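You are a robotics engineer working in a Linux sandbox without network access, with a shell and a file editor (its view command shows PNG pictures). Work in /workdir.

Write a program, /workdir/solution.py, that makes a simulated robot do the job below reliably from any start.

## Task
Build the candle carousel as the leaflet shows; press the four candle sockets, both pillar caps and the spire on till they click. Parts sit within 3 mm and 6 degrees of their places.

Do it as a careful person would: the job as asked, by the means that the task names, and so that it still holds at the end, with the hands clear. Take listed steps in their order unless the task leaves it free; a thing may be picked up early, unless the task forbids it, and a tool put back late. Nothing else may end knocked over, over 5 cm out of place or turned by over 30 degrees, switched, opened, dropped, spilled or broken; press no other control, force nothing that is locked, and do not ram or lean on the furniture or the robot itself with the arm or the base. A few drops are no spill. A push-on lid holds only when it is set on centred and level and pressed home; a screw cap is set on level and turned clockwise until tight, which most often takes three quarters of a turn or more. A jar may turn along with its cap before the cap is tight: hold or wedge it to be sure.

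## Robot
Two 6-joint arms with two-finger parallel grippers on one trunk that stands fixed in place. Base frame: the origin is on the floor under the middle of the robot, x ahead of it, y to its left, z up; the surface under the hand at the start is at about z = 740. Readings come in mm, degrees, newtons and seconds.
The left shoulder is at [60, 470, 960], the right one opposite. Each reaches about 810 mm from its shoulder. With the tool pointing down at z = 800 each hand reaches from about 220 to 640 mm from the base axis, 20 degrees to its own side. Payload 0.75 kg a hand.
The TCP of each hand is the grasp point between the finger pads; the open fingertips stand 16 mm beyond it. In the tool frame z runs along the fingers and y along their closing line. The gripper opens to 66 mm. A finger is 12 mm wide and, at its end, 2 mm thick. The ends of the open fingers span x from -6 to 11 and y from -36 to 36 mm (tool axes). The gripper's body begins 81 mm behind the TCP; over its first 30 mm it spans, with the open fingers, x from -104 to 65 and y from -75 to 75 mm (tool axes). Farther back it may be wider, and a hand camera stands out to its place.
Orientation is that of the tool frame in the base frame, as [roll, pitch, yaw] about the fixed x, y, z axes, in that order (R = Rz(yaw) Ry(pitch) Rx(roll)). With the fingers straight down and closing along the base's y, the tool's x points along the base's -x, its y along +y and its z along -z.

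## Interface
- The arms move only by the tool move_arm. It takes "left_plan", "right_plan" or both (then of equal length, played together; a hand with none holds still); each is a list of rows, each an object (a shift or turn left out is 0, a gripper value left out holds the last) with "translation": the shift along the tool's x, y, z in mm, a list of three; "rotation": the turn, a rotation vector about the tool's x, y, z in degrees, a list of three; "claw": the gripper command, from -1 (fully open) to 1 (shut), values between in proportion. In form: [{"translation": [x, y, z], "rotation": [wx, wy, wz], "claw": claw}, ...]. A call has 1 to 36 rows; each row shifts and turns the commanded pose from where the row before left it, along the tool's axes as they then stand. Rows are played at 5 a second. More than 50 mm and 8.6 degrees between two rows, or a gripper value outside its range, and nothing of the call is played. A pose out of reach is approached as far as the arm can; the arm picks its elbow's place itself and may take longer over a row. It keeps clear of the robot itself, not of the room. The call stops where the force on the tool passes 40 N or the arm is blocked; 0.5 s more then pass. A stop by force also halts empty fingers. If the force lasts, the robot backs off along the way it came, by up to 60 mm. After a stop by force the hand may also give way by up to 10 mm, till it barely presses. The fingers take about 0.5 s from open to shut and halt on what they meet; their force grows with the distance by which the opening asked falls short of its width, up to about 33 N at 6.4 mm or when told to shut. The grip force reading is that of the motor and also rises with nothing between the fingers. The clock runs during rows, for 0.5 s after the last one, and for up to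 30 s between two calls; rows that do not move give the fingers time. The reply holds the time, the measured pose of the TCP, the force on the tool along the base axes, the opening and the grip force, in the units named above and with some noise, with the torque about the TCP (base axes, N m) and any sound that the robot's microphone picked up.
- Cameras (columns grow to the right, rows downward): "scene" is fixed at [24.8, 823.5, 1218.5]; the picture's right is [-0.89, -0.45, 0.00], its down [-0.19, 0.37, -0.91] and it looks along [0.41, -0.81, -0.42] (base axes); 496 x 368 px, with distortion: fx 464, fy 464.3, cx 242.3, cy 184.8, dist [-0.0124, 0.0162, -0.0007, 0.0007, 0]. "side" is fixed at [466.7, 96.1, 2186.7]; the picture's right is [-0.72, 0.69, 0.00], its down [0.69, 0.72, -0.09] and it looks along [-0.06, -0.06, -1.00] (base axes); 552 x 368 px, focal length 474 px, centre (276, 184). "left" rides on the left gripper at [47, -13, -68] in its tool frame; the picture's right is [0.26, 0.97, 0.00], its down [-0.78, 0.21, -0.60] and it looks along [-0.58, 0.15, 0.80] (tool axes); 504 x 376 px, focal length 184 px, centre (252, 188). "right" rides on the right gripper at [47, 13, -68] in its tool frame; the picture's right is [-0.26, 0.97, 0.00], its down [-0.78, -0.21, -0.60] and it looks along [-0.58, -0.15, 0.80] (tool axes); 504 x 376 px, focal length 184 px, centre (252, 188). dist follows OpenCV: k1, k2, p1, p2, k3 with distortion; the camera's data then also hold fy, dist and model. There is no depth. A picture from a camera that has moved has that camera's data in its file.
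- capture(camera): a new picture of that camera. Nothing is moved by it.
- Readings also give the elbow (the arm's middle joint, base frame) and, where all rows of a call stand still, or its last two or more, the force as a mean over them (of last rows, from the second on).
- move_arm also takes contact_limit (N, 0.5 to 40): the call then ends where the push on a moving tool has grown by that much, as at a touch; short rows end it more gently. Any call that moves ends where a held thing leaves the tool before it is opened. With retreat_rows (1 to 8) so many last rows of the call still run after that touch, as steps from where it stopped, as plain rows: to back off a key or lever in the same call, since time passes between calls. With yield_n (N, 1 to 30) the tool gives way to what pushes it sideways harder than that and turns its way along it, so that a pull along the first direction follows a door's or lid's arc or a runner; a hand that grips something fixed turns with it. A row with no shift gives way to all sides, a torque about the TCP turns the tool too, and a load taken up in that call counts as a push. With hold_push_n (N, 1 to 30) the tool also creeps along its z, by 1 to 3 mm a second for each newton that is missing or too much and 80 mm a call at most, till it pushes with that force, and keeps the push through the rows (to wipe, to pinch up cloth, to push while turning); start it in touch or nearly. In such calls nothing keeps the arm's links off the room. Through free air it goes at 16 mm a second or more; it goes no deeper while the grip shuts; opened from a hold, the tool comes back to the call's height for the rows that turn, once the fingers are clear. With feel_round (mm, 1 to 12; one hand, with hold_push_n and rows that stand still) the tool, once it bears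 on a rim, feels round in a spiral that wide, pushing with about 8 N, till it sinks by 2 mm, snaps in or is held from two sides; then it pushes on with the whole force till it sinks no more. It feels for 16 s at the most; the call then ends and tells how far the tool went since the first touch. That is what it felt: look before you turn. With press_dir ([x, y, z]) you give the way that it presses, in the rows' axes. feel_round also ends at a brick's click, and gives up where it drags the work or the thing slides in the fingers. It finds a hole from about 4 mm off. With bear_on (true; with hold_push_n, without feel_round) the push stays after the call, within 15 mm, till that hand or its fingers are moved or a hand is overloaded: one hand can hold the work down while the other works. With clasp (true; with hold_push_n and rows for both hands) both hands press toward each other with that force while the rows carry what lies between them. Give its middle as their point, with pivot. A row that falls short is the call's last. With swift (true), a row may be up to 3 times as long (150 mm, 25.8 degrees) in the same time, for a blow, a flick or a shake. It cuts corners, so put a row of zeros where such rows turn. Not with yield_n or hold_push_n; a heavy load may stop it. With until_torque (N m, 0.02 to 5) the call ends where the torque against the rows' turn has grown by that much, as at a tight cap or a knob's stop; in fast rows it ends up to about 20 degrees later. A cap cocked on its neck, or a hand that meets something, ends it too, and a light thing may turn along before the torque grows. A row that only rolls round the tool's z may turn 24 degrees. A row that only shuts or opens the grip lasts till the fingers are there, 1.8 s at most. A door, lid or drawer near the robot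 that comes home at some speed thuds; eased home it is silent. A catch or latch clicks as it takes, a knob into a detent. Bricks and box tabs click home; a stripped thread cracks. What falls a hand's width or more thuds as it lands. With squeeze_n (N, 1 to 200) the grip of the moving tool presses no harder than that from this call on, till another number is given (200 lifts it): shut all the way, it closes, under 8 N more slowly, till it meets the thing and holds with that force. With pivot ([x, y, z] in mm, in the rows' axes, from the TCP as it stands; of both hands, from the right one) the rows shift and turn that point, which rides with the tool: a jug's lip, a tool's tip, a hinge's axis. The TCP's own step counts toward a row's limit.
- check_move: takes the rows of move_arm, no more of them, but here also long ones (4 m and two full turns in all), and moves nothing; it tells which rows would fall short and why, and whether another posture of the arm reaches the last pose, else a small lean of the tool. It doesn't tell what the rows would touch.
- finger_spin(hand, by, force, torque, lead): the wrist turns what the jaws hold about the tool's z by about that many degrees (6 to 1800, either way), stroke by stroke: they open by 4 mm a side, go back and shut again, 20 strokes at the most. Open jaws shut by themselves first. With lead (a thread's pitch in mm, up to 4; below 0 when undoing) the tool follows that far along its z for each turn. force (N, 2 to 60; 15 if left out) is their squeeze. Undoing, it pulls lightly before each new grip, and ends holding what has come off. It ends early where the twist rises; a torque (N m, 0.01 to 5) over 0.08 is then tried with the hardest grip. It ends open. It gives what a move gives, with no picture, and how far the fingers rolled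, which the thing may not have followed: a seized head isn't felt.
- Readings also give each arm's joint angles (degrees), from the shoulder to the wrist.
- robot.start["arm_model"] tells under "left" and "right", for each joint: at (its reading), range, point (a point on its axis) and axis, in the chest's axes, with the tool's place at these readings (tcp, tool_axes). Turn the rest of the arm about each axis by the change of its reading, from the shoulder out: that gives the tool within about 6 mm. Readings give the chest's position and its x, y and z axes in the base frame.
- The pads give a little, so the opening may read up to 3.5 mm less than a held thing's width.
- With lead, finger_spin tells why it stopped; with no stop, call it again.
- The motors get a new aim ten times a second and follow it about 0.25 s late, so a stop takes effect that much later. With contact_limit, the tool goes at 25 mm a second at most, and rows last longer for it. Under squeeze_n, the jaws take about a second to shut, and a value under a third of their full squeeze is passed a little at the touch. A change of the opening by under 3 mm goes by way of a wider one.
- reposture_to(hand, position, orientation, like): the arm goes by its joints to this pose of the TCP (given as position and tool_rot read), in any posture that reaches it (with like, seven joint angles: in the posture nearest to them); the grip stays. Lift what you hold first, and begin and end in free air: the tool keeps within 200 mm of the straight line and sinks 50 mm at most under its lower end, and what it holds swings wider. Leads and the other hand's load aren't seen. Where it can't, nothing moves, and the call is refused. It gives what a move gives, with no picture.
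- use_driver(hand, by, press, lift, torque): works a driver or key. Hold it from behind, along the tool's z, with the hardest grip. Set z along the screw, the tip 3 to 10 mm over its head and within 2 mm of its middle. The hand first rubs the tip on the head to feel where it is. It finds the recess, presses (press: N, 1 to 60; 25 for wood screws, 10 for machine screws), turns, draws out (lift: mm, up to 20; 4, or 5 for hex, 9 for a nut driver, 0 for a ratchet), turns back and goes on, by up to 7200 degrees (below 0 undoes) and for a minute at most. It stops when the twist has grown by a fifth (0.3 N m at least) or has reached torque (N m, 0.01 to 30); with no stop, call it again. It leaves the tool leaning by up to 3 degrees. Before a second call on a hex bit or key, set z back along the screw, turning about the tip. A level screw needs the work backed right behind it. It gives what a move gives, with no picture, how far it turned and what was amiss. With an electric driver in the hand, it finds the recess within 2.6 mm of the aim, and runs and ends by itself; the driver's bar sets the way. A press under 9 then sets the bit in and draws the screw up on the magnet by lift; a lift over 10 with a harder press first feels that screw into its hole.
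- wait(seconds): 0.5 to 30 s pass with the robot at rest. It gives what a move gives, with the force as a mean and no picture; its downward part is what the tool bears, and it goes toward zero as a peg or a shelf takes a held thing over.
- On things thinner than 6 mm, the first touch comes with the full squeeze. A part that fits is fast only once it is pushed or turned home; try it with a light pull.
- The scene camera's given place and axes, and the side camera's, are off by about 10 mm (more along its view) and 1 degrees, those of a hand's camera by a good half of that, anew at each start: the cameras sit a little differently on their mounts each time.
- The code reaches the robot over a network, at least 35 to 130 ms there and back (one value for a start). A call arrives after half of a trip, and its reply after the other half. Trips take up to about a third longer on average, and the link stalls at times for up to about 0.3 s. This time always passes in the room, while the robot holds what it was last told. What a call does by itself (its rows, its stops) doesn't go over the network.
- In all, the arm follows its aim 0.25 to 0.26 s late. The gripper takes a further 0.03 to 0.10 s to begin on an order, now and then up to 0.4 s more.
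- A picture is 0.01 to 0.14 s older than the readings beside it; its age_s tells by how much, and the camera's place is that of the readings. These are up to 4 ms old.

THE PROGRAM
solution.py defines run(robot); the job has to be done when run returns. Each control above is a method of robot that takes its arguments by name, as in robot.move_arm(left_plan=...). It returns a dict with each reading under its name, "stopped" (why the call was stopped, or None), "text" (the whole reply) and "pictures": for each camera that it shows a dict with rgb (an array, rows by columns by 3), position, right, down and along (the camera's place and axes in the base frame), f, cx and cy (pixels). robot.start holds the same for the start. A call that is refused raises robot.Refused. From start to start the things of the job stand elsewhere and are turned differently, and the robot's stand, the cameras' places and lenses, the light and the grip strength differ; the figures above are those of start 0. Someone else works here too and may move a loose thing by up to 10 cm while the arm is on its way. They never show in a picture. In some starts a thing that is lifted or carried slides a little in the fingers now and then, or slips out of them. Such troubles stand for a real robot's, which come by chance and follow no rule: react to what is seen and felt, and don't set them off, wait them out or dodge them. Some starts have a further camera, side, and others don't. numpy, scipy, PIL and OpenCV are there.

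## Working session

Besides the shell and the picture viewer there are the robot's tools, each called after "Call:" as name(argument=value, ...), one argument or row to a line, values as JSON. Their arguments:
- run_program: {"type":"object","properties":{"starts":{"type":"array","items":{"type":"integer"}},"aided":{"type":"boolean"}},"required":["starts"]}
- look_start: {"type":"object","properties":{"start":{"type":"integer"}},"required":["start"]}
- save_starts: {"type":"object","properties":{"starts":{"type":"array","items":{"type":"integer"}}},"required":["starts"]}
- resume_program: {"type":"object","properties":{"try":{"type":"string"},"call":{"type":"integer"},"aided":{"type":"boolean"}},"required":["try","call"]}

Start 0 reads:
clock: 0.0
left_position: [342.5, 83.6, 1010.4]
left_tool_rot: [179.2, -0.6, 179.8]
left_force: [1.0, -0.4, -0.6]
left_torque: [0.0, 0.04, 0.03]
left_grip_width: 65.9
left_grip_force: 0.0
left_joint angles: [53.8, 25.4, 0.0, 63.8, 0.0, 91.8, 53.6]
left_elbow: [167.1, 323.0, 1206.0]
right_position: [351.3, -224.8, 1007.0]
right_tool_rot: [-179.5, -0.6, -179.8]
right_force: [-0.1, 0.2, -1.3]
right_torque: [0.0, -0.01, -0.04]
right_grip_width: 65.9
right_grip_force: 0.0
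right_joint angles: [40.0, 5.3, 0.0, 93.6, 0.1, 81.9, 39.8]
right_elbow: [126.9, -413.8, 1253.0]
chest position: [-0.0, -0.2, 960.2]
chest axes: [[1.0, 0.0004, 0.0], [-0.0004, 1.0, 0.0], [0.0, 0.0, 1.0]]
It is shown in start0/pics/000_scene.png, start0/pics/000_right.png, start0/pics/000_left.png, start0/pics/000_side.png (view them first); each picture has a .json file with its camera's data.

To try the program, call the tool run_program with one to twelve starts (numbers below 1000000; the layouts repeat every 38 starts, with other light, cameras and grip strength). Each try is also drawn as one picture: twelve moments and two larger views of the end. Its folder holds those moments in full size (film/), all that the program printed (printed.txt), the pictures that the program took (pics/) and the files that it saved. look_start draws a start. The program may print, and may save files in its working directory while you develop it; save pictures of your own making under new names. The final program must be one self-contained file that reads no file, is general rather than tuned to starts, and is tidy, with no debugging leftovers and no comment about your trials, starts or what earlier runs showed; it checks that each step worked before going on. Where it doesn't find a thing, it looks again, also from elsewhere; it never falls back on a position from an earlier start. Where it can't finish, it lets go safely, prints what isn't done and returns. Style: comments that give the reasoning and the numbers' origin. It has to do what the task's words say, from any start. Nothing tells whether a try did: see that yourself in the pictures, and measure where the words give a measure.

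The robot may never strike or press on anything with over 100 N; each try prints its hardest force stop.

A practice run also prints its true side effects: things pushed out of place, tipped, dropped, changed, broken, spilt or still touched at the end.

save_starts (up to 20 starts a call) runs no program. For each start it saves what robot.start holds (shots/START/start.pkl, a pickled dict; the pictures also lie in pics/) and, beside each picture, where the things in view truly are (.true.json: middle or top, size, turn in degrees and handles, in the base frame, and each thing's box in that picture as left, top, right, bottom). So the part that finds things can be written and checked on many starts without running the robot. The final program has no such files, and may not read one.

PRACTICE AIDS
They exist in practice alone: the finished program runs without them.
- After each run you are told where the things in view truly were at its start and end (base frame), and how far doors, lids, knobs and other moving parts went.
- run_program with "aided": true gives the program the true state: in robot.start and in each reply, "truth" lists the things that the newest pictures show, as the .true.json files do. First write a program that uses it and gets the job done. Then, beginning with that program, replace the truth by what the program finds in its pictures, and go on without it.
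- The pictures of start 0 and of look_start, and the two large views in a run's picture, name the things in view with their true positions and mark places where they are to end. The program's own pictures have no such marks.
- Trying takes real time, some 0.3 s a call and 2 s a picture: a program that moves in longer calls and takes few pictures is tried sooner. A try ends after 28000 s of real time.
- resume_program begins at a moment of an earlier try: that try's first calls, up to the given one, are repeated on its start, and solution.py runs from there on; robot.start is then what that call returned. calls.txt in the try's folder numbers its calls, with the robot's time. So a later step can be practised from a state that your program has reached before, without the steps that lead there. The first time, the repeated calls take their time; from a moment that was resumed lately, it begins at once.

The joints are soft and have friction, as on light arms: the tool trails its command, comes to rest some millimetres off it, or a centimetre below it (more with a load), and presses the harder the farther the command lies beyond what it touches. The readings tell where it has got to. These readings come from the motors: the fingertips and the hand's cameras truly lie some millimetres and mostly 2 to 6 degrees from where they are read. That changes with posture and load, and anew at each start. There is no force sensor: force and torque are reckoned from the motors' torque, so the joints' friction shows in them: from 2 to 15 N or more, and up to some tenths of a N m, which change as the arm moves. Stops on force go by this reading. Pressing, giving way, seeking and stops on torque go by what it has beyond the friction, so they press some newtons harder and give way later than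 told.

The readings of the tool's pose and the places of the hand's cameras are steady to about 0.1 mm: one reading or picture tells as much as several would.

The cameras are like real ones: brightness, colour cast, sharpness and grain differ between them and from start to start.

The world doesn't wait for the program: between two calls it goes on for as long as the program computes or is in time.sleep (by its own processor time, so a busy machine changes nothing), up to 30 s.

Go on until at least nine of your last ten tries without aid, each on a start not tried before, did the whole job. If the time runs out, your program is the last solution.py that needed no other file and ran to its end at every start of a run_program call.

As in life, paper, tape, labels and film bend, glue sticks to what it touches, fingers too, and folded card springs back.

```bash
cd /workdir; ls -laR . | head -50; cat start0/pics/*.json; nproc; free -g; python3 -V
```

```text
.:
total 16
drwxr-xr-x  4 agent agent 4096 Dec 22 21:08 .
drwxr-xr-x 22 root  root  4096 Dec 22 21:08 ..
drwxr-xr-x  2 agent agent 4096 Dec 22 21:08 pics
drwxr-xr-x  3 agent agent 4096 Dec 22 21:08 start0

./pics:
total 8
drwxr-xr-x 2 agent agent 4096 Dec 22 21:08 .
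drwxr-xr-x 4 agent agent 4096 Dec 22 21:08 ..

./start0:
total 12
drwxr-xr-x 3 agent agent 4096 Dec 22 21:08 .
drwxr-xr-x 4 agent agent 4096 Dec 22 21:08 ..
drwxr-xr-x 2 agent agent 4096 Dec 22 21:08 pics

./start0/pics:
total 1132
drwxr-xr-x 2 agent agent   4096 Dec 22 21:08 .
drwxr-xr-x 3 agent agent   4096 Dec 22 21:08 ..
-rw-r--r-- 1 agent agent    195 Jan  1  1970 000_left.json
-rw-r--r-- 1 agent agent 285439 Jan  1  1970 000_left.png
-rw-r--r-- 1 agent agent    199 Jan  1  1970 000_right.json
-rw-r--r-- 1 agent agent 298556 Jan  1  1970 000_right.png
-rw-r--r-- 1 agent agent    273 Jan  1  1970 000_scene.json
-rw-r--r-- 1 agent agent 273601 Jan  1  1970 000_scene.png
-rw-r--r-- 1 agent agent    194 Jan  1  1970 000_side.json
-rw-r--r-- 1 agent agent 271571 Jan  1  1970 000_side.png
{"position": [294.7, 70.4, 1078.5], "right": [-0.2525, 0.9675, 0.0148], "down": [0.7823, 0.1951, 0.5916], "along": [0.5694, 0.1609, -0.8061], "f": 184.5, "cx": 252.0, "cy": 188.0, "age_s": 0.018}{"position": [304.5, -211.2, 1075.3], "right": [0.2539, 0.9671, -0.0119], "down": [0.7826, -0.1981, 0.5901], "along": [0.5684, -0.1592, -0.8072], "f": 184.5, "cx": 252.0, "cy": 188.0, "age_s": 0.034}{"position": [24.8, 823.5, 1218.5], "right": [-0.8941, -0.448, 0.0], "down": [-0.1868, 0.3729, -0.9089], "along": [0.4071, -0.8126, -0.417], "f": 464.0, "cx": 242.3, "cy": 184.8, "fy": 464.3, "dist": [-0.0124, 0.0162, -0.0007, 0.0007, 0], "model": "radial", "age_s": 0.029}{"position": [466.7, 96.1, 2186.7], "right": [-0.7218, 0.6921, 0.0], "down": [0.6896, 0.7192, -0.085], "along": [-0.0588, -0.0613, -0.9964], "f": 474.2, "cx": 276.0, "cy": 184.0, "age_s": 0.029}2
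               total        used        free      shared  buff/cache   available
Mem:               3           0           3           0           0           3
Swap:              0           0           0
Python 3.13.15
```

View /workdir/start0/pics/000_scene.png

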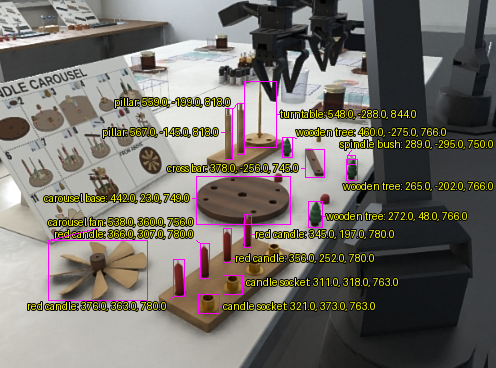

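View /workdir/start0/pics/000_right.png

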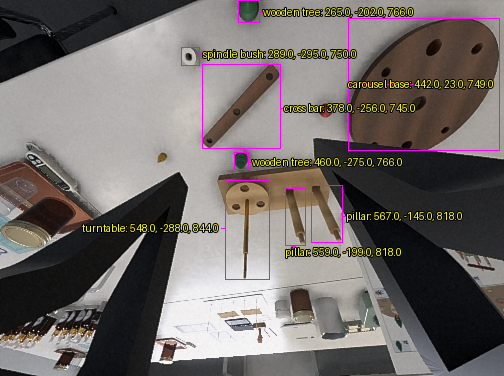

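View /workdir/start0/pics/000_left.png

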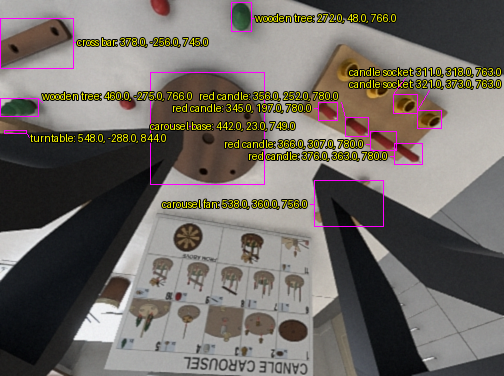

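View /workdir/start0/pics/000_side.png

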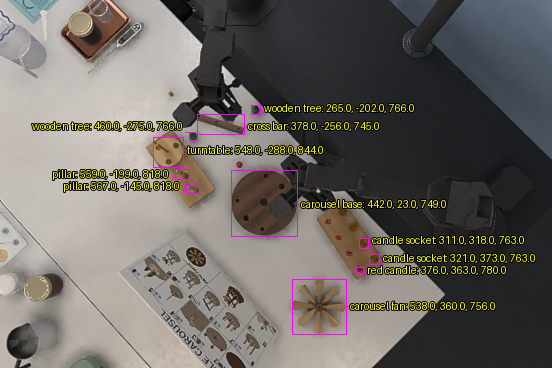

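Call:
save_starts(
  starts=[0,1,2,3,4,5,6,7,8,9,10,11,12,13,14,15,16,17,18,19],
)

```text
shots/0: start.pkl, pics/000_scene.true.json, pics/000_right.true.json, pics/000_left.true.json, pics/000_side.true.json
shots/1: start.pkl, pics/000_scene.true.json, pics/000_right.true.json, pics/000_left.true.json, pics/000_side.true.json
shots/2: start.pkl, pics/000_scene.true.json, pics/000_right.true.json, pics/000_left.true.json, pics/000_side.true.json
shots/3: start.pkl, pics/000_scene.true.json, pics/000_right.true.json, pics/000_left.true.json, pics/000_side.true.json
shots/4: start.pkl, pics/000_scene.true.json, pics/000_right.true.json, pics/000_left.true.json, pics/000_side.true.json
shots/5: start.pkl, pics/000_scene.true.json, pics/000_right.true.json, pics/000_left.true.json, pics/000_side.true.json
shots/6: start.pkl, pics/000_scene.true.json, pics/000_right.true.json, pics/000_left.true.json, pics/000_side.true.json
shots/7: start.pkl, pics/000_scene.true.json, pics/000_right.true.json, pics/000_left.true.json, pics/000_side.true.json
shots/8: start.pkl, pics/000_scene.true.json, pics/000_right.true.json, pics/000_left.true.json, pics/000_side.true.json
shots/9: start.pkl, pics/000_scene.true.json, pics/000_right.true.json, pics/000_left.true.json, pics/000_side.true.json
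shots/10: start.pkl, pics/000_scene.true.json, pics/000_right.true.json, pics/000_left.true.json, pics/000_side.true.json
shots/11: start.pkl, pics/000_scene.true.json, pics/000_right.true.json, pics/000_left.true.json, pics/000_side.true.json
shots/12: start.pkl, pics/000_scene.true.json, pics/000_right.true.json, pics/000_left.true.json, pics/000_side.true.json
shots/13: start.pkl, pics/000_scene.true.json, pics/000_right.true.json, pics/000_left.true.json, pics/000_side.true.json
shots/14: start.pkl, pics/000_scene.true.json, pics/000_right.true.json, pics/000_left.true.json, pics/000_side.true.json
shots/15: start.pkl, pics/000_scene.true.json, pics/000_right.true.json, pics/000_left.true.json, pics/000_side.true.json
shots/16: start.pkl, pics/000_scene.true.json, pics/000_right.true.json, pics/000_left.true.json, pics/000_side.true.json
shots/17: start.pkl, pics/000_scene.true.json, pics/000_right.true.json, pics/000_left.true.json, pics/000_side.true.json
shots/18: start.pkl, pics/000_scene.true.json, pics/000_right.true.json, pics/000_left.true.json, pics/000_side.true.json
shots/19: start.pkl, pics/000_scene.true.json, pics/000_right.true.json, pics/000_left.true.json, pics/000_side.true.json
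```

Call:
look_start(
  start=1,
)

```text
clock: 0.0
left_position: [340.3, 88.7, 992.6]
left_tool_rot: [179.2, -0.7, 179.8]
left_force: [-0.1, -0.5, 0.4]
left_torque: [-0.04, -0.04, -0.02]
left_grip_width: 65.9
left_grip_force: 0.0
left_joint angles: [53.6, 24.2, 0.0, 69.0, 0.1, 87.8, 53.3]
left_elbow: [165.1, 326.9, 1209.1]
right_position: [310.2, -168.7, 1069.5]
right_tool_rot: [-179.3, -0.5, -179.7]
right_force: [0.1, -0.4, 0.5]
right_torque: [-0.03, -0.02, -0.03]
right_grip_width: 65.9
right_grip_force: 0.1
right_joint angles: [50.3, 6.9, 0.0, 79.5, 0.0, 94.4, 50.0]
right_elbow: [120.8, -396.8, 1251.1]
chest position: [-0.1, 0.2, 960.1]
chest axes: [[1.0, 0.0004, 0.0], [-0.0004, 1.0, 0.0], [0.0, 0.0, 1.0]]
pictures: runs/002_start1/pics/000_scene.png, runs/002_start1/pics/000_right.png, runs/002_start1/pics/000_left.png, runs/002_start1/pics/000_side.png
```

Call:
save_starts(
  starts=[20,21,22,23,24,25,26,27,28,29,30,31,32,33,34,35,36,37],
)

```text
shots/20: start.pkl, pics/000_scene.true.json, pics/000_right.true.json, pics/000_left.true.json, pics/000_side.true.json
shots/21: start.pkl, pics/000_scene.true.json, pics/000_right.true.json, pics/000_left.true.json, pics/000_side.true.json
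shots/22: start.pkl, pics/000_scene.true.json, pics/000_right.true.json, pics/000_left.true.json, pics/000_side.true.json
shots/23: start.pkl, pics/000_scene.true.json, pics/000_right.true.json, pics/000_left.true.json, pics/000_side.true.json
shots/24: start.pkl, pics/000_scene.true.json, pics/000_right.true.json, pics/000_left.true.json, pics/000_side.true.json
shots/25: start.pkl, pics/000_scene.true.json, pics/000_right.true.json, pics/000_left.true.json, pics/000_side.true.json
shots/26: start.pkl, pics/000_scene.true.json, pics/000_right.true.json, pics/000_left.true.json, pics/000_side.true.json
shots/27: start.pkl, pics/000_scene.true.json, pics/000_right.true.json, pics/000_left.true.json, pics/000_side.true.json
shots/28: start.pkl, pics/000_scene.true.json, pics/000_right.true.json, pics/000_left.true.json, pics/000_side.true.json
shots/29: start.pkl, pics/000_scene.true.json, pics/000_right.true.json, pics/000_left.true.json, pics/000_side.true.json
shots/30: start.pkl, pics/000_scene.true.json, pics/000_right.true.json, pics/000_left.true.json, pics/000_side.true.json
shots/31: start.pkl, pics/000_scene.true.json, pics/000_right.true.json, pics/000_left.true.json, pics/000_side.true.json
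shots/32: start.pkl, pics/000_scene.true.json, pics/000_right.true.json, pics/000_left.true.json, pics/000_side.true.json
shots/33: start.pkl, pics/000_scene.true.json, pics/000_right.true.json, pics/000_left.true.json, pics/000_side.true.json
shots/34: start.pkl, pics/000_scene.true.json, pics/000_right.true.json, pics/000_left.true.json, pics/000_side.true.json
shots/35: start.pkl, pics/000_scene.true.json, pics/000_right.true.json, pics/000_left.true.json, pics/000_side.true.json
shots/36: start.pkl, pics/000_scene.true.json, pics/000_right.true.json, pics/000_left.true.json, pics/000_side.true.json
shots/37: start.pkl, pics/000_scene.true.json, pics/000_right.true.json, pics/000_left.true.json, pics/000_side.true.json
```

```bash
cd /workdir; ls shots/0 shots/0/pics; for c in scene right left side; do echo $c; cat shots/0/pics/000_$c.true.json; echo; done; python3 -c "
import pickle
s=pickle.load(open('shots/0/start.pkl','rb'))
for k,v in s.items():
    if k=='pictures':
        for c,p in v.items(): print(c,{a:(b if a!='rgb' else b.shape) for a,b in p.items()})
    else: print(k,v)
"; pip list 2>/dev/null; which gcc g++ cc
```

```text
shots/0:
pics
start.pkl

shots/0/pics:
000_left.json
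000_left.png
000_left.true.json
000_right.json
000_right.png
000_right.true.json
000_scene.json
000_scene.png
000_scene.true.json
000_side.json
000_side.png
000_side.true.json
scene
{"time_s": 0.0, "things": [{"name": "carousel base", "centre": [442.0, 23.0, 749.0], "size": [200.0, 200.0, 18.0], "yaw": 178.0, "tilt": 0, "foot_top_z": [740.0, 758.0], "box": [196, 176, 290, 224]}, {"name": "red candle", "centre": [376.0, 363.0, 780.0], "size": [13.0, 13.0, 73.0], "yaw": -100.0, "tilt": 0, "foot_top_z": [744.0, 817.0], "box": [173, 259, 184, 296]}, {"name": "red candle", "centre": [366.0, 307.0, 780.0], "size": [13.0, 13.0, 73.0], "yaw": -100.0, "tilt": 0, "foot_top_z": [744.0, 817.0], "box": [200, 243, 209, 278]}, {"name": "red candle", "centre": [356.0, 252.0, 780.0], "size": [13.0, 13.0, 73.0], "yaw": -100.0, "tilt": 0, "foot_top_z": [744.0, 817.0], "box": [223, 228, 231, 262]}, {"name": "red candle", "centre": [345.0, 197.0, 780.0], "size": [13.0, 13.0, 73.0], "yaw": -100.0, "tilt": 0, "foot_top_z": [744.0, 817.0], "box": [244, 214, 251, 247]}, {"name": "spindle bush", "centre": [289.0, -295.0, 750.0], "size": [20.0, 20.0, 20.0], "yaw": -174.0, "tilt": 0, "foot_top_z": [740.0, 760.0], "box": [347, 155, 355, 164]}, {"name": "turntable", "centre": [548.0, -288.0, 844.0], "size": [92.0, 92.0, 191.0], "yaw": -98.0, "tilt": 0, "foot_top_z": [749.0, 940.0], "box": [244, 81, 276, 147]}, {"name": "wooden tree", "centre": [272.0, 48.0, 766.0], "size": [26.0, 26.0, 52.0], "yaw": -56.0, "tilt": 0, "foot_top_z": [740.0, 792.0], "box": [308, 201, 322, 227]}, {"name": "wooden tree", "centre": [460.0, -275.0, 766.0], "size": [26.0, 26.0, 52.0], "yaw": -178.0, "tilt": 0, "foot_top_z": [740.0, 792.0], "box": [282, 137, 292, 157]}, {"name": "wooden tree", "centre": [265.0, -202.0, 766.0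], "size": [26.0, 26.0, 52.0], "yaw": -96.0, "tilt": 0, "foot_top_z": [740.0, 792.0], "box": [346, 159, 357, 180]}, {"name": "pillar", "centre": [567.0, -145.0, 818.0], "size": [16.0, 16.0, 148.0], "yaw": -98.0, "tilt": 0, "foot_top_z": [744.0, 892.0], "box": [225, 108, 232, 159]}, {"name": "pillar", "centre": [559.0, -199.0, 818.0], "size": [16.0, 16.0, 148.0], "yaw": -98.0, "tilt": 0, "foot_top_z": [744.0, 892.0], "box": [237, 103, 244, 154]}, {"name": "cross bar", "centre": [378.0, -256.0, 745.0], "size": [170.0, 22.0, 10.0], "yaw": -62.0, "tilt": 0, "foot_top_z": [740.0, 750.0], "box": [305, 149, 324, 177]}, {"name": "carousel fan", "centre": [538.0, 360.0, 756.0], "size": [159.0, 159.0, 32.0], "yaw": -136.0, "tilt": 0, "foot_top_z": [740.0, 772.0], "box": [48, 240, 147, 300]}, {"name": "candle socket", "centre": [321.0, 373.0, 763.0], "size": [28.0, 28.0, 26.0], "yaw": -100.0, "tilt": 0, "foot_top_z": [750.0, 776.0], "box": [198, 294, 219, 313]}, {"name": "candle socket", "centre": [311.0, 318.0, 763.0], "size": [28.0, 28.0, 26.0], "yaw": -100.0, "tilt": 0, "foot_top_z": [750.0, 776.0], "box": [223, 275, 242, 294]}]}
right
{"time_s": 0.0, "things": [{"name": "carousel base", "centre": [442.0, 23.0, 749.0], "size": [200.0, 200.0, 18.0], "yaw": 178.0, "tilt": 0, "foot_top_z": [740.0, 758.0], "box": [348, 18, 499, 150]}, {"name": "red candle", "centre": [376.0, 363.0, 780.0], "size": [13.0, 13.0, 73.0], "yaw": -100.0, "tilt": 0, "foot_top_z": [744.0, 817.0]}, {"name": "red candle", "centre": [366.0, 307.0, 780.0], "size": [13.0, 13.0, 73.0], "yaw": -100.0, "tilt": 0, "foot_top_z": [744.0, 817.0]}, {"name": "red candle", "centre": [356.0, 252.0, 780.0], "size": [13.0, 13.0, 73.0], "yaw": -100.0, "tilt": 0, "foot_top_z": [744.0, 817.0]}, {"name": "red candle", "centre":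 [345.0, 197.0, 780.0], "size": [13.0, 13.0, 73.0], "yaw": -100.0, "tilt": 0, "foot_top_z": [744.0, 817.0]}, {"name": "spindle bush", "centre": [289.0, -295.0, 750.0], "size": [20.0, 20.0, 20.0], "yaw": -174.0, "tilt": 0, "foot_top_z": [740.0, 760.0], "box": [181, 47, 199, 65]}, {"name": "turntable", "centre": [548.0, -288.0, 844.0], "size": [92.0, 92.0, 191.0], "yaw": -98.0, "tilt": 0, "foot_top_z": [749.0, 940.0], "box": [225, 180, 269, 279]}, {"name": "wooden tree", "centre": [272.0, 48.0, 766.0], "size": [26.0, 26.0, 52.0], "yaw": -56.0, "tilt": 0, "foot_top_z": [740.0, 792.0]}, {"name": "wooden tree", "centre": [460.0, -275.0, 766.0], "size": [26.0, 26.0, 52.0], "yaw": -178.0, "tilt": 0, "foot_top_z": [740.0, 792.0], "box": [234, 152, 248, 169]}, {"name": "wooden tree", "centre": [265.0, -202.0, 766.0], "size": [26.0, 26.0, 52.0], "yaw": -96.0, "tilt": 0, "foot_top_z": [740.0, 792.0], "box": [238, 0, 259, 22]}, {"name": "pillar", "centre": [567.0, -145.0, 818.0], "size": [16.0, 16.0, 148.0], "yaw": -98.0, "tilt": 0, "foot_top_z": [744.0, 892.0], "box": [311, 185, 342, 242]}, {"name": "pillar", "centre": [559.0, -199.0, 818.0], "size": [16.0, 16.0, 148.0], "yaw": -98.0, "tilt": 0, "foot_top_z": [744.0, 892.0], "box": [285, 188, 305, 245]}, {"name": "cross bar", "centre": [378.0, -256.0, 745.0], "size": [170.0, 22.0, 10.0], "yaw": -62.0, "tilt": 0, "foot_top_z": [740.0, 750.0], "box": [202, 64, 280, 148]}, {"name": "carousel fan", "centre": [538.0, 360.0, 756.0], "size": [159.0, 159.0, 32.0], "yaw": -136.0, "tilt": 0, "foot_top_z": [740.0, 772.0]}, {"name": "candle socket", "centre": [321.0, 373.0, 763.0], "size": [28.0, 28.0, 26.0], "yaw": -100.0, "tilt": 0, "foot_top_z": [750.0, 776.0]}, {"name": "candle socket", "centre": [311.0, 318.0, 763.0], "size": [28.0, 28.0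, 26.0], "yaw": -100.0, "tilt": 0, "foot_top_z": [750.0, 776.0]}]}
left
{"time_s": 0.0, "things": [{"name": "carousel base", "centre": [442.0, 23.0, 749.0], "size": [200.0, 200.0, 18.0], "yaw": 178.0, "tilt": 0, "foot_top_z": [740.0, 758.0], "box": [150, 72, 264, 184]}, {"name": "red candle", "centre": [376.0, 363.0, 780.0], "size": [13.0, 13.0, 73.0], "yaw": -100.0, "tilt": 0, "foot_top_z": [744.0, 817.0], "box": [394, 143, 422, 164]}, {"name": "red candle", "centre": [366.0, 307.0, 780.0], "size": [13.0, 13.0, 73.0], "yaw": -100.0, "tilt": 0, "foot_top_z": [744.0, 817.0], "box": [370, 131, 396, 150]}, {"name": "red candle", "centre": [356.0, 252.0, 780.0], "size": [13.0, 13.0, 73.0], "yaw": -100.0, "tilt": 0, "foot_top_z": [744.0, 817.0], "box": [345, 117, 368, 136]}, {"name": "red candle", "centre": [345.0, 197.0, 780.0], "size": [13.0, 13.0, 73.0], "yaw": -100.0, "tilt": 0, "foot_top_z": [744.0, 817.0], "box": [318, 102, 337, 120]}, {"name": "spindle bush", "centre": [289.0, -295.0, 750.0], "size": [20.0, 20.0, 20.0], "yaw": -174.0, "tilt": 0, "foot_top_z": [740.0, 760.0]}, {"name": "turntable", "centre": [548.0, -288.0, 844.0], "size": [92.0, 92.0, 191.0], "yaw": -98.0, "tilt": 0, "foot_top_z": [749.0, 940.0], "box": [4, 130, 26, 133]}, {"name": "wooden tree", "centre": [272.0, 48.0, 766.0], "size": [26.0, 26.0, 52.0], "yaw": -56.0, "tilt": 0, "foot_top_z": [740.0, 792.0], "box": [231, 2, 251, 31]}, {"name": "wooden tree", "centre": [460.0, -275.0, 766.0], "size": [26.0, 26.0, 52.0], "yaw": -178.0, "tilt": 0, "foot_top_z": [740.0, 792.0], "box": [0, 98, 38, 116]}, {"name": "wooden tree", "centre": [265.0, -202.0, 766.0], "size": [26.0, 26.0, 52.0], "yaw": -96.0, "tilt": 0, "foot_top_z": [740.0, 792.0]}, {"name": "pillar", "centre": [567.0, -145.0, 818.0], "size": [16.0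, 16.0, 148.0], "yaw": -98.0, "tilt": 0, "foot_top_z": [744.0, 892.0]}, {"name": "pillar", "centre": [559.0, -199.0, 818.0], "size": [16.0, 16.0, 148.0], "yaw": -98.0, "tilt": 0, "foot_top_z": [744.0, 892.0]}, {"name": "cross bar", "centre": [378.0, -256.0, 745.0], "size": [170.0, 22.0, 10.0], "yaw": -62.0, "tilt": 0, "foot_top_z": [740.0, 750.0], "box": [0, 18, 73, 68]}, {"name": "carousel fan", "centre": [538.0, 360.0, 756.0], "size": [159.0, 159.0, 32.0], "yaw": -136.0, "tilt": 0, "foot_top_z": [740.0, 772.0], "box": [314, 180, 383, 226]}, {"name": "candle socket", "centre": [321.0, 373.0, 763.0], "size": [28.0, 28.0, 26.0], "yaw": -100.0, "tilt": 0, "foot_top_z": [750.0, 776.0], "box": [417, 110, 441, 128]}, {"name": "candle socket", "centre": [311.0, 318.0, 763.0], "size": [28.0, 28.0, 26.0], "yaw": -100.0, "tilt": 0, "foot_top_z": [750.0, 776.0], "box": [393, 94, 417, 113]}]}
side
{"time_s": 0.0, "things": [{"name": "carousel base", "centre": [442.0, 23.0, 749.0], "size": [200.0, 200.0, 18.0], "yaw": 178.0, "tilt": 0, "foot_top_z": [740.0, 758.0], "box": [231, 170, 297, 236]}, {"name": "red candle", "centre": [376.0, 363.0, 780.0], "size": [13.0, 13.0, 73.0], "yaw": -100.0, "tilt": 0, "foot_top_z": [744.0, 817.0], "box": [356, 267, 363, 273]}, {"name": "red candle", "centre": [366.0, 307.0, 780.0], "size": [13.0, 13.0, 73.0], "yaw": -100.0, "tilt": 0, "foot_top_z": [744.0, 817.0]}, {"name": "red candle", "centre": [356.0, 252.0, 780.0], "size": [13.0, 13.0, 73.0], "yaw": -100.0, "tilt": 0, "foot_top_z": [744.0, 817.0]}, {"name": "red candle", "centre": [345.0, 197.0, 780.0], "size": [13.0, 13.0, 73.0], "yaw": -100.0, "tilt": 0, "foot_top_z": [744.0, 817.0]}, {"name": "spindle bush", "centre": [289.0, -295.0, 750.0], "size": [20.0, 20.0, 20.0], "yaw": -174.0, "tilt":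 0, "foot_top_z": [740.0, 760.0]}, {"name": "turntable", "centre": [548.0, -288.0, 844.0], "size": [92.0, 92.0, 191.0], "yaw": -98.0, "tilt": 0, "foot_top_z": [749.0, 940.0], "box": [153, 137, 183, 167]}, {"name": "wooden tree", "centre": [272.0, 48.0, 766.0], "size": [26.0, 26.0, 52.0], "yaw": -56.0, "tilt": 0, "foot_top_z": [740.0, 792.0]}, {"name": "wooden tree", "centre": [460.0, -275.0, 766.0], "size": [26.0, 26.0, 52.0], "yaw": -178.0, "tilt": 0, "foot_top_z": [740.0, 792.0], "box": [189, 132, 197, 140]}, {"name": "wooden tree", "centre": [265.0, -202.0, 766.0], "size": [26.0, 26.0, 52.0], "yaw": -96.0, "tilt": 0, "foot_top_z": [740.0, 792.0], "box": [251, 105, 260, 114]}, {"name": "pillar", "centre": [567.0, -145.0, 818.0], "size": [16.0, 16.0, 148.0], "yaw": -98.0, "tilt": 0, "foot_top_z": [744.0, 892.0], "box": [186, 185, 199, 193]}, {"name": "pillar", "centre": [559.0, -199.0, 818.0], "size": [16.0, 16.0, 148.0], "yaw": -98.0, "tilt": 0, "foot_top_z": [744.0, 892.0], "box": [175, 169, 189, 179]}, {"name": "cross bar", "centre": [378.0, -256.0, 745.0], "size": [170.0, 22.0, 10.0], "yaw": -62.0, "tilt": 0, "foot_top_z": [740.0, 750.0], "box": [197, 114, 244, 134]}, {"name": "carousel fan", "centre": [538.0, 360.0, 756.0], "size": [159.0, 159.0, 32.0], "yaw": -136.0, "tilt": 0, "foot_top_z": [740.0, 772.0], "box": [292, 279, 346, 334]}, {"name": "candle socket", "centre": [321.0, 373.0, 763.0], "size": [28.0, 28.0, 26.0], "yaw": -100.0, "tilt": 0, "foot_top_z": [750.0, 776.0], "box": [369, 254, 379, 264]}, {"name": "candle socket", "centre": [311.0, 318.0, 763.0], "size": [28.0, 28.0, 26.0], "yaw": -100.0, "tilt": 0, "foot_top_z": [750.0, 776.0], "box": [359, 238, 368, 248]}]}
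stopped None
text clock: 0.0
left_position: [342.5, 83.6, 1010.4]
left_tool_rot: [179.2, -0.6, 179.8]
left_force: [1.0, -0.4, -0.6]
left_torque: [0.0, 0.04, 0.03]
left_grip_width: 65.9
left_grip_force: 0.0
left_joint angles: [53.8, 25.4, 0.0, 63.8, 0.0, 91.8, 53.6]
left_elbow: [167.1, 323.0, 1206.0]
right_position: [351.3, -224.8, 1007.0]
right_tool_rot: [-179.5, -0.6, -179.8]
right_force: [-0.1, 0.2, -1.3]
right_torque: [0.0, -0.01, -0.04]
right_grip_width: 65.9
right_grip_force: 0.0
right_joint angles: [40.0, 5.3, 0.0, 93.6, 0.1, 81.9, 39.8]
right_elbow: [126.9, -413.8, 1253.0]
chest position: [-0.0, -0.2, 960.2]
chest axes: [[1.0, 0.0004, 0.0], [-0.0004, 1.0, 0.0], [0.0, 0.0, 1.0]]
clock 0.0
left_position [342.5, 83.6, 1010.4]
left_tool_rot [179.2, -0.6, 179.8]
left_force [1.0, -0.4, -0.6]
left_torque [0.0, 0.04, 0.03]
left_grip_width 65.9
left_grip_force 0.0
left_joint angles [53.8, 25.4, 0.0, 63.8, 0.0, 91.8, 53.6]
left_elbow [167.1, 323.0, 1206.0]
right_position [351.3, -224.8, 1007.0]
right_tool_rot [-179.5, -0.6, -179.8]
right_force [-0.1, 0.2, -1.3]
right_torque [0.0, -0.01, -0.04]
right_grip_width 65.9
right_grip_force 0.0
right_joint angles [40.0, 5.3, 0.0, 93.6, 0.1, 81.9, 39.8]
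right_elbow [126.9, -413.8, 1253.0]
chest position [-0.0, -0.2, 960.2]
chest axes [[1.0, 0.0004, 0.0], [-0.0004, 1.0, 0.0], [0.0, 0.0, 1.0]]
scene {'position': array([  24.8,  823.5, 1218.5]), 'right': array([-0.8941, -0.448 ,  0.    ]), 'down': array([-0.1868,  0.3729, -0.9089]), 'along': array([ 0.4071, -0.8126, -0.417 ]), 'f': 464.0, 'cx': 242.3, 'cy': 184.8, 'fy': 464.3, 'dist': array([-0.0124,  0.0162, -0.0007,  0.0007,  0.    ]), 'model': 'radial', 'age_s': 0.029, 'rgb': (368, 496, 3)}
right {'position': array([ 304.5, -211.2, 1075.3]), 'right': array([ 0.2539,  0.9671, -0.0119]), 'down': array([ 0.7826, -0.1981,  0.5901]), 'along': array([ 0.5684, -0.1592, -0.8072]), 'f': 184.5, 'cx': 252.0, 'cy': 188.0, 'age_s': 0.034, 'rgb': (376, 504, 3)}
left {'position': array([ 294.7,   70.4, 1078.5]), 'right': array([-0.2525,  0.9675,  0.0148]), 'down': array([0.7823, 0.1951, 0.5916]), 'along': array([ 0.5694,  0.1609, -0.8061]), 'f': 184.5, 'cx': 252.0, 'cy': 188.0, 'age_s': 0.018, 'rgb': (376, 504, 3)}
side {'position': array([ 466.7,   96.1, 2186.7]), 'right': array([-0.7218,  0.6921,  0.    ]), 'down': array([ 0.6896,  0.7192, -0.085 ]), 'along': array([-0.0588, -0.0613, -0.9964]), 'f': 474.2, 'cx': 276.0, 'cy': 184.0, 'age_s': 0.029, 'rgb': (368, 552, 3)}
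arm_model {'left': {'at': [53.84, 25.35, 0.0, 63.8, 0.03, 91.85, 53.62], 'range': [[-175.0, 175.0], [-104.0, 70.0], [0.0, 0.0], [2.0, 178.0], [-175.0, 175.0], [-105.0, 126.0], [-175.0, 175.0]], 'point': [[60.0, 470.0, -48.0], [60.0, 470.0, 0.0], [60.0, 470.0, 0.0], [167.5, 322.8, 245.6], [285.5, 161.4, 248.6], [344.5, 80.6, 250.0], [343.4, 82.1, 145.3]], 'axis': [[0.0, 0.0, -1.0], [0.8074, 0.59, 0.0], [0.0, 0.0, 0.0], [0.8074, 0.59, 0.0], [-0.59, 0.8073, -0.0148], [0.8074, 0.59, -0.0005], [0.0107, -0.0138, 0.9998]], 'slides': [False, False, False, False, False, False, False], 'tcp': [342.5, 83.4, 50.3], 'tool_axes': [[-0.9999, 0.003, 0.01], [0.0032, 0.9999, 0.0138], [-0.0099, 0.0138, -0.9999]]}, 'right': {'at': [40.02, 5.3, 0.0, 93.65, 0.07, 81.88, 39.81], 'range': [[-175.0, 175.0], [-104.0, 70.0], [0.0, 0.0], [2.0, 178.0], [-175.0, 175.0], [-105.0, 126.0], [-175.0, 175.0]], 'point': [[60.0, -470.0, -48.1], [60.0, -470.0, 0.0], [60.0, -470.0, 0.0], [126.6, -414.0, 293.2], [277.9, -287.0, 262.1], [353.6, -223.5, 246.5], [352.4, -224.4, 141.8]], 'axis': [[0.0, 0.0, 1.0], [-0.643, 0.7658, 0.0], [0.0, 0.0, 0.0], [-0.643, 0.7658, 0.0], [0.7565, 0.6352, -0.1556], [-0.6429, 0.766, 0.0012], [-0.0119, -0.0084, -0.9999]], 'slides': [False, False, False, False, False, False, False], 'tcp': [351.3, -225.2, 46.8], 'tool_axes': [[-0.9999, -0.0027, 0.0111], [-0.0028, 1.0, -0.0084], [-0.0111, -0.0084, -0.9999]]}}which: no gcc in (/usr/local/sbin:/usr/local/bin:/usr/sbin:/usr/bin:/sbin:/bin)
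which: no g++ in (/usr/local/sbin:/usr/local/bin:/usr/sbin:/usr/bin:/sbin:/bin)
which: no cc in (/usr/local/sbin:/usr/local/bin:/usr/sbin:/usr/bin:/sbin:/bin)
```

```bash
cd /workdir; python3 -c "
import numpy, scipy, cv2, PIL
print(numpy.__version__, scipy.__version__, cv2.__version__, PIL.__version__)
import pkgutil
print([m.name for m in pkgutil.iter_modules() if 'site-packages' in str(m.module_finder)])
"
mkdir -p tmp
cat > tmp/mont.py <<'E'
import pickle,sys,numpy as np,cv2
cam=sys.argv[1]; ids=[int(a) for a in sys.argv[3:]]
ims=[]
for i in ids:
    s=pickle.load(open(f'shots/{i}/start.pkl','rb'))
    if cam in s['pictures']:
        im=s['pictures'][cam]['rgb'][:,:,::-1].copy()
    else: im=np.zeros((368,552,3),np.uint8)
    c=np.zeros((380,560,3),np.uint8); h,w=im.shape[:2]; 
    if h>380 or w>560: print('big',im.shape); im=cv2.resize(im,(560,380)); h,w=380,560
    c[:h,:w]=im
    cv2.putText(c,str(i),(5,20),0,0.7,(0,255,255),2)
    ims.append(c)
while len(ims)%3: ims.append(ims[0]*0)
cv2.imwrite(sys.argv[2],np.vstack([np.hstack(ims[k:k+3]) for k in range(0,len(ims),3)]))
E
python3 tmp/mont.py side tmp/a.png 0 1 2 3 4 5 6 7 8; python3 tmp/mont.py scene tmp/b.png 0 1 2 3 4 5 6 7 8
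python3 -c "
import pickle,json
for i in range(38):
    s=pickle.load(open(f'shots/{i}/start.pkl','rb'))
    print(i,{c:(p['rgb'].shape[:2],p['f'],list(p['position'].round()) if c in('scene','side') else '', 'dist' in p) for c,p in s['pictures'].items()})
" | sed 's/np.float64//g'
```

```text
2.3.5 1.16.1 4.12.0 12.3.0
['OpenGL', 'PIL', 'absl', 'etils', 'fsspec', 'glfw', 'importlib_resources', 'mujoco', 'numpy', 'scipy', 'typing_extensions', 'zipp']
0 {'scene': ((368, 496), 464.0, [(25.0), (824.0), (1218.0)], True), 'right': ((376, 504), 184.5, '', False), 'left': ((376, 504), 184.5, '', False), 'side': ((368, 552), 474.2, [(467.0), (96.0), (2187.0)], False)}
1 {'scene': ((368, 496), 418.6, [(233.0), (769.0), (1070.0)], True), 'right': ((376, 504), 184.5, '', False), 'left': ((376, 504), 184.5, '', False), 'side': ((368, 552), 422.7, [(34.0), (-202.0), (1720.0)], False)}
2 {'scene': ((368, 496), 381.4, [(17.0), (-803.0), (1153.0)], True), 'right': ((376, 504), 184.5, '', False), 'left': ((376, 504), 184.5, '', False), 'side': ((368, 552), 385.4, [(488.0), (168.0), (1763.0)], False)}
3 {'scene': ((368, 496), 415.0, [(388.0), (-825.0), (1275.0)], True), 'right': ((376, 504), 184.5, '', False), 'left': ((376, 504), 184.5, '', False), 'side': ((368, 552), 505.5, [(582.0), (226.0), (2142.0)], False)}
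4 {'scene': ((368, 496), 493.2, [(214.0), (-1146.0), (1385.0)], True), 'right': ((376, 504), 184.5, '', False), 'left': ((376, 504), 184.5, '', False), 'side': ((368, 552), 505.5, [(798.0), (40.0), (2163.0)], False)}
5 {'scene': ((368, 496), 446.7, [(173.0), (848.0), (1164.0)], True), 'right': ((376, 504), 184.5, '', False), 'left': ((376, 504), 184.5, '', False), 'side': ((368, 552), 487.9, [(700.0), (-39.0), (1784.0)], False)}
6 {'scene': ((368, 496), 493.2, [(103.0), (-1149.0), (1379.0)], True), 'right': ((376, 504), 184.5, '', False), 'left': ((376, 504), 184.5, '', False), 'side': ((368, 552), 474.4, [(587.0), (154.0), (2256.0)], False)}
7 {'scene': ((368, 496), 463.5, [(248.0), (-784.0), (1102.0)], True), 'right': ((376, 504), 184.5, '', False), 'left': ((376, 504), 184.5, '', False), 'side': ((368, 552), 491.6, [(231.0), (471.0), (2069.0)], False)}
8 {'scene': ((368, 496), 440.0, [(151.0), (-772.0), (1234.0)], True), 'right': ((376, 504), 184.5, '', False), 'left': ((376, 504), 184.5, '', False), 'side': ((368, 552), 398.1, [(300.0), (66.0), (1855.0)], False)}
9 {'scene': ((368, 496), 493.2, [(127.0), (851.0), (1053.0)], True), 'right': ((376, 504), 184.5, '', False), 'left': ((376, 504), 184.5, '', False), 'side': ((368, 552), 421.1, [(475.0), (209.0), (1789.0)], False)}
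10 {'scene': ((368, 496), 420.4, [(267.0), (-793.0), (1165.0)], True), 'right': ((376, 504), 184.5, '', False), 'left': ((376, 504), 184.5, '', False), 'side': ((368, 552), 505.5, [(150.0), (-288.0), (2092.0)], False)}
11 {'scene': ((368, 496), 435.3, [(290.0), (-832.0), (1059.0)], True), 'right': ((376, 504), 184.5, '', False), 'left': ((376, 504), 184.5, '', False), 'side': ((368, 552), 385.2, [(663.0), (198.0), (1787.0)], False)}
12 {'scene': ((368, 496), 424.1, [(94.0), (-820.0), (1120.0)], True), 'right': ((376, 504), 184.5, '', False), 'left': ((376, 504), 184.5, '', False), 'side': ((368, 552), 357.4, [(251.0), (22.0), (1842.0)], False)}
13 {'scene': ((368, 496), 493.2, [(52.0), (911.0), (1161.0)], True), 'right': ((376, 504), 184.5, '', False), 'left': ((376, 504), 184.5, '', False), 'side': ((368, 552), 505.5, [(124.0), (367.0), (2133.0)], False)}
14 {'scene': ((368, 496), 431.2, [(212.0), (-828.0), (1213.0)], True), 'right': ((376, 504), 184.5, '', False), 'left': ((376, 504), 184.5, '', False), 'side': ((368, 552), 488.0, [(527.0), (82.0), (2150.0)], False)}
15 {'scene': ((368, 496), 477.0, [(88.0), (938.0), (1148.0)], True), 'right': ((376, 504), 184.5, '', False), 'left': ((376, 504), 184.5, '', False), 'side': ((368, 552), 505.5, [(-58.0), (-86.0), (2109.0)], False)}
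16 {'scene': ((368, 496), 492.3, [(51.0), (927.0), (1121.0)], True), 'right': ((376, 504), 184.5, '', False), 'left': ((376, 504), 184.5, '', False), 'side': ((368, 552), 443.6, [(130.0), (-25.0), (1816.0)], False)}
17 {'scene': ((368, 496), 493.2, [(191.0), (1025.0), (1093.0)], True), 'right': ((376, 504), 184.5, '', False), 'left': ((376, 504), 184.5, '', False), 'side': ((368, 552), 345.4, [(482.0), (88.0), (1895.0)], False)}
18 {'scene': ((368, 496), 473.6, [(143.0), (-824.0), (1207.0)], True), 'right': ((376, 504), 184.5, '', False), 'left': ((376, 504), 184.5, '', False), 'side': ((368, 552), 501.2, [(1.0), (26.0), (1814.0)], False)}
19 {'scene': ((368, 496), 483.8, [(136.0), (780.0), (1060.0)], True), 'right': ((376, 504), 184.5, '', False), 'left': ((376, 504), 184.5, '', False), 'side': ((368, 552), 362.3, [(124.0), (44.0), (1786.0)], False)}
20 {'scene': ((368, 496), 413.1, [(511.0), (-787.0), (1173.0)], True), 'right': ((376, 504), 184.5, '', False), 'left': ((376, 504), 184.5, '', False), 'side': ((368, 552), 423.9, [(650.0), (86.0), (1793.0)], False)}
21 {'scene': ((368, 496), 493.2, [(119.0), (914.0), (1116.0)], True), 'right': ((376, 504), 184.5, '', False), 'left': ((376, 504), 184.5, '', False), 'side': ((368, 552), 433.2, [(768.0), (164.0), (2142.0)], False)}
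22 {'scene': ((368, 496), 387.1, [(128.0), (-813.0), (1150.0)], True), 'right': ((376, 504), 184.5, '', False), 'left': ((376, 504), 184.5, '', False), 'side': ((368, 552), 496.4, [(381.0), (130.0), (2152.0)], False)}
23 {'scene': ((368, 496), 493.2, [(21.0), (908.0), (1210.0)], True), 'right': ((376, 504), 184.5, '', False), 'left': ((376, 504), 184.5, '', False), 'side': ((368, 552), 396.4, [(481.0), (58.0), (1899.0)], False)}
24 {'scene': ((368, 496), 455.6, [(216.0), (824.0), (1104.0)], True), 'right': ((376, 504), 184.5, '', False), 'left': ((376, 504), 184.5, '', False), 'side': ((368, 552), 415.0, [(62.0), (-44.0), (1781.0)], False)}
25 {'scene': ((368, 496), 425.4, [(259.0), (881.0), (1288.0)], True), 'right': ((376, 504), 184.5, '', False), 'left': ((376, 504), 184.5, '', False), 'side': ((368, 552), 382.4, [(297.0), (57.0), (1805.0)], False)}
26 {'scene': ((368, 496), 426.8, [(379.0), (-938.0), (1152.0)], True), 'right': ((376, 504), 184.5, '', False), 'left': ((376, 504), 184.5, '', False), 'side': ((368, 552), 505.5, [(672.0), (-50.0), (2103.0)], False)}
27 {'scene': ((368, 496), 459.9, [(192.0), (-818.0), (1133.0)], True), 'right': ((376, 504), 184.5, '', False), 'left': ((376, 504), 184.5, '', False), 'side': ((368, 552), 379.9, [(337.0), (207.0), (1830.0)], False)}
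28 {'scene': ((368, 496), 455.5, [(182.0), (842.0), (1080.0)], True), 'right': ((376, 504), 184.5, '', False), 'left': ((376, 504), 184.5, '', False), 'side': ((368, 552), 505.5, [(520.0), (-46.0), (2199.0)], False)}
29 {'scene': ((368, 496), 473.7, [(179.0), (759.0), (1144.0)], True), 'right': ((376, 504), 184.5, '', False), 'left': ((376, 504), 184.5, '', False), 'side': ((368, 552), 491.5, [(68.0), (236.0), (2066.0)], False)}
30 {'scene': ((368, 496), 434.8, [(38.0), (-765.0), (1159.0)], True), 'right': ((376, 504), 184.5, '', False), 'left': ((376, 504), 184.5, '', False), 'side': ((368, 552), 505.5, [(-100.0), (30.0), (2103.0)], False)}
31 {'scene': ((368, 496), 425.9, [(224.0), (-788.0), (1259.0)], True), 'right': ((376, 504), 184.5, '', False), 'left': ((376, 504), 184.5, '', False), 'side': ((368, 552), 505.5, [(601.0), (61.0), (2199.0)], False)}
32 {'scene': ((368, 496), 441.6, [(91.0), (831.0), (1238.0)], True), 'right': ((376, 504), 184.5, '', False), 'left': ((376, 504), 184.5, '', False), 'side': ((368, 552), 319.9, [(262.0), (16.0), (1792.0)], False)}
33 {'scene': ((368, 496), 493.2, [(249.0), (-1184.0), (1250.0)], True), 'right': ((376, 504), 184.5, '', False), 'left': ((376, 504), 184.5, '', False), 'side': ((368, 552), 347.5, [(251.0), (251.0), (1702.0)], False)}
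34 {'scene': ((368, 496), 429.3, [(16.0), (-893.0), (1216.0)], True), 'right': ((376, 504), 184.5, '', False), 'left': ((376, 504), 184.5, '', False), 'side': ((368, 552), 489.9, [(394.0), (70.0), (2199.0)], False)}
35 {'scene': ((368, 496), 430.0, [(219.0), (-798.0), (1195.0)], True), 'right': ((376, 504), 184.5, '', False), 'left': ((376, 504), 184.5, '', False), 'side': ((368, 552), 469.6, [(124.0), (-49.0), (1774.0)], False)}
36 {'scene': ((368, 496), 493.2, [(84.0), (-1107.0), (1390.0)], True), 'right': ((376, 504), 184.5, '', False), 'left': ((376, 504), 184.5, '', False), 'side': ((368, 552), 363.0, [(580.0), (43.0), (1816.0)], False)}
37 {'scene': ((368, 496), 466.5, [(147.0), (797.0), (1086.0)], True), 'right': ((376, 504), 184.5, '', False), 'left': ((376, 504), 184.5, '', False), 'side': ((368, 552), 467.2, [(615.0), (234.0), (2088.0)], False)}
```

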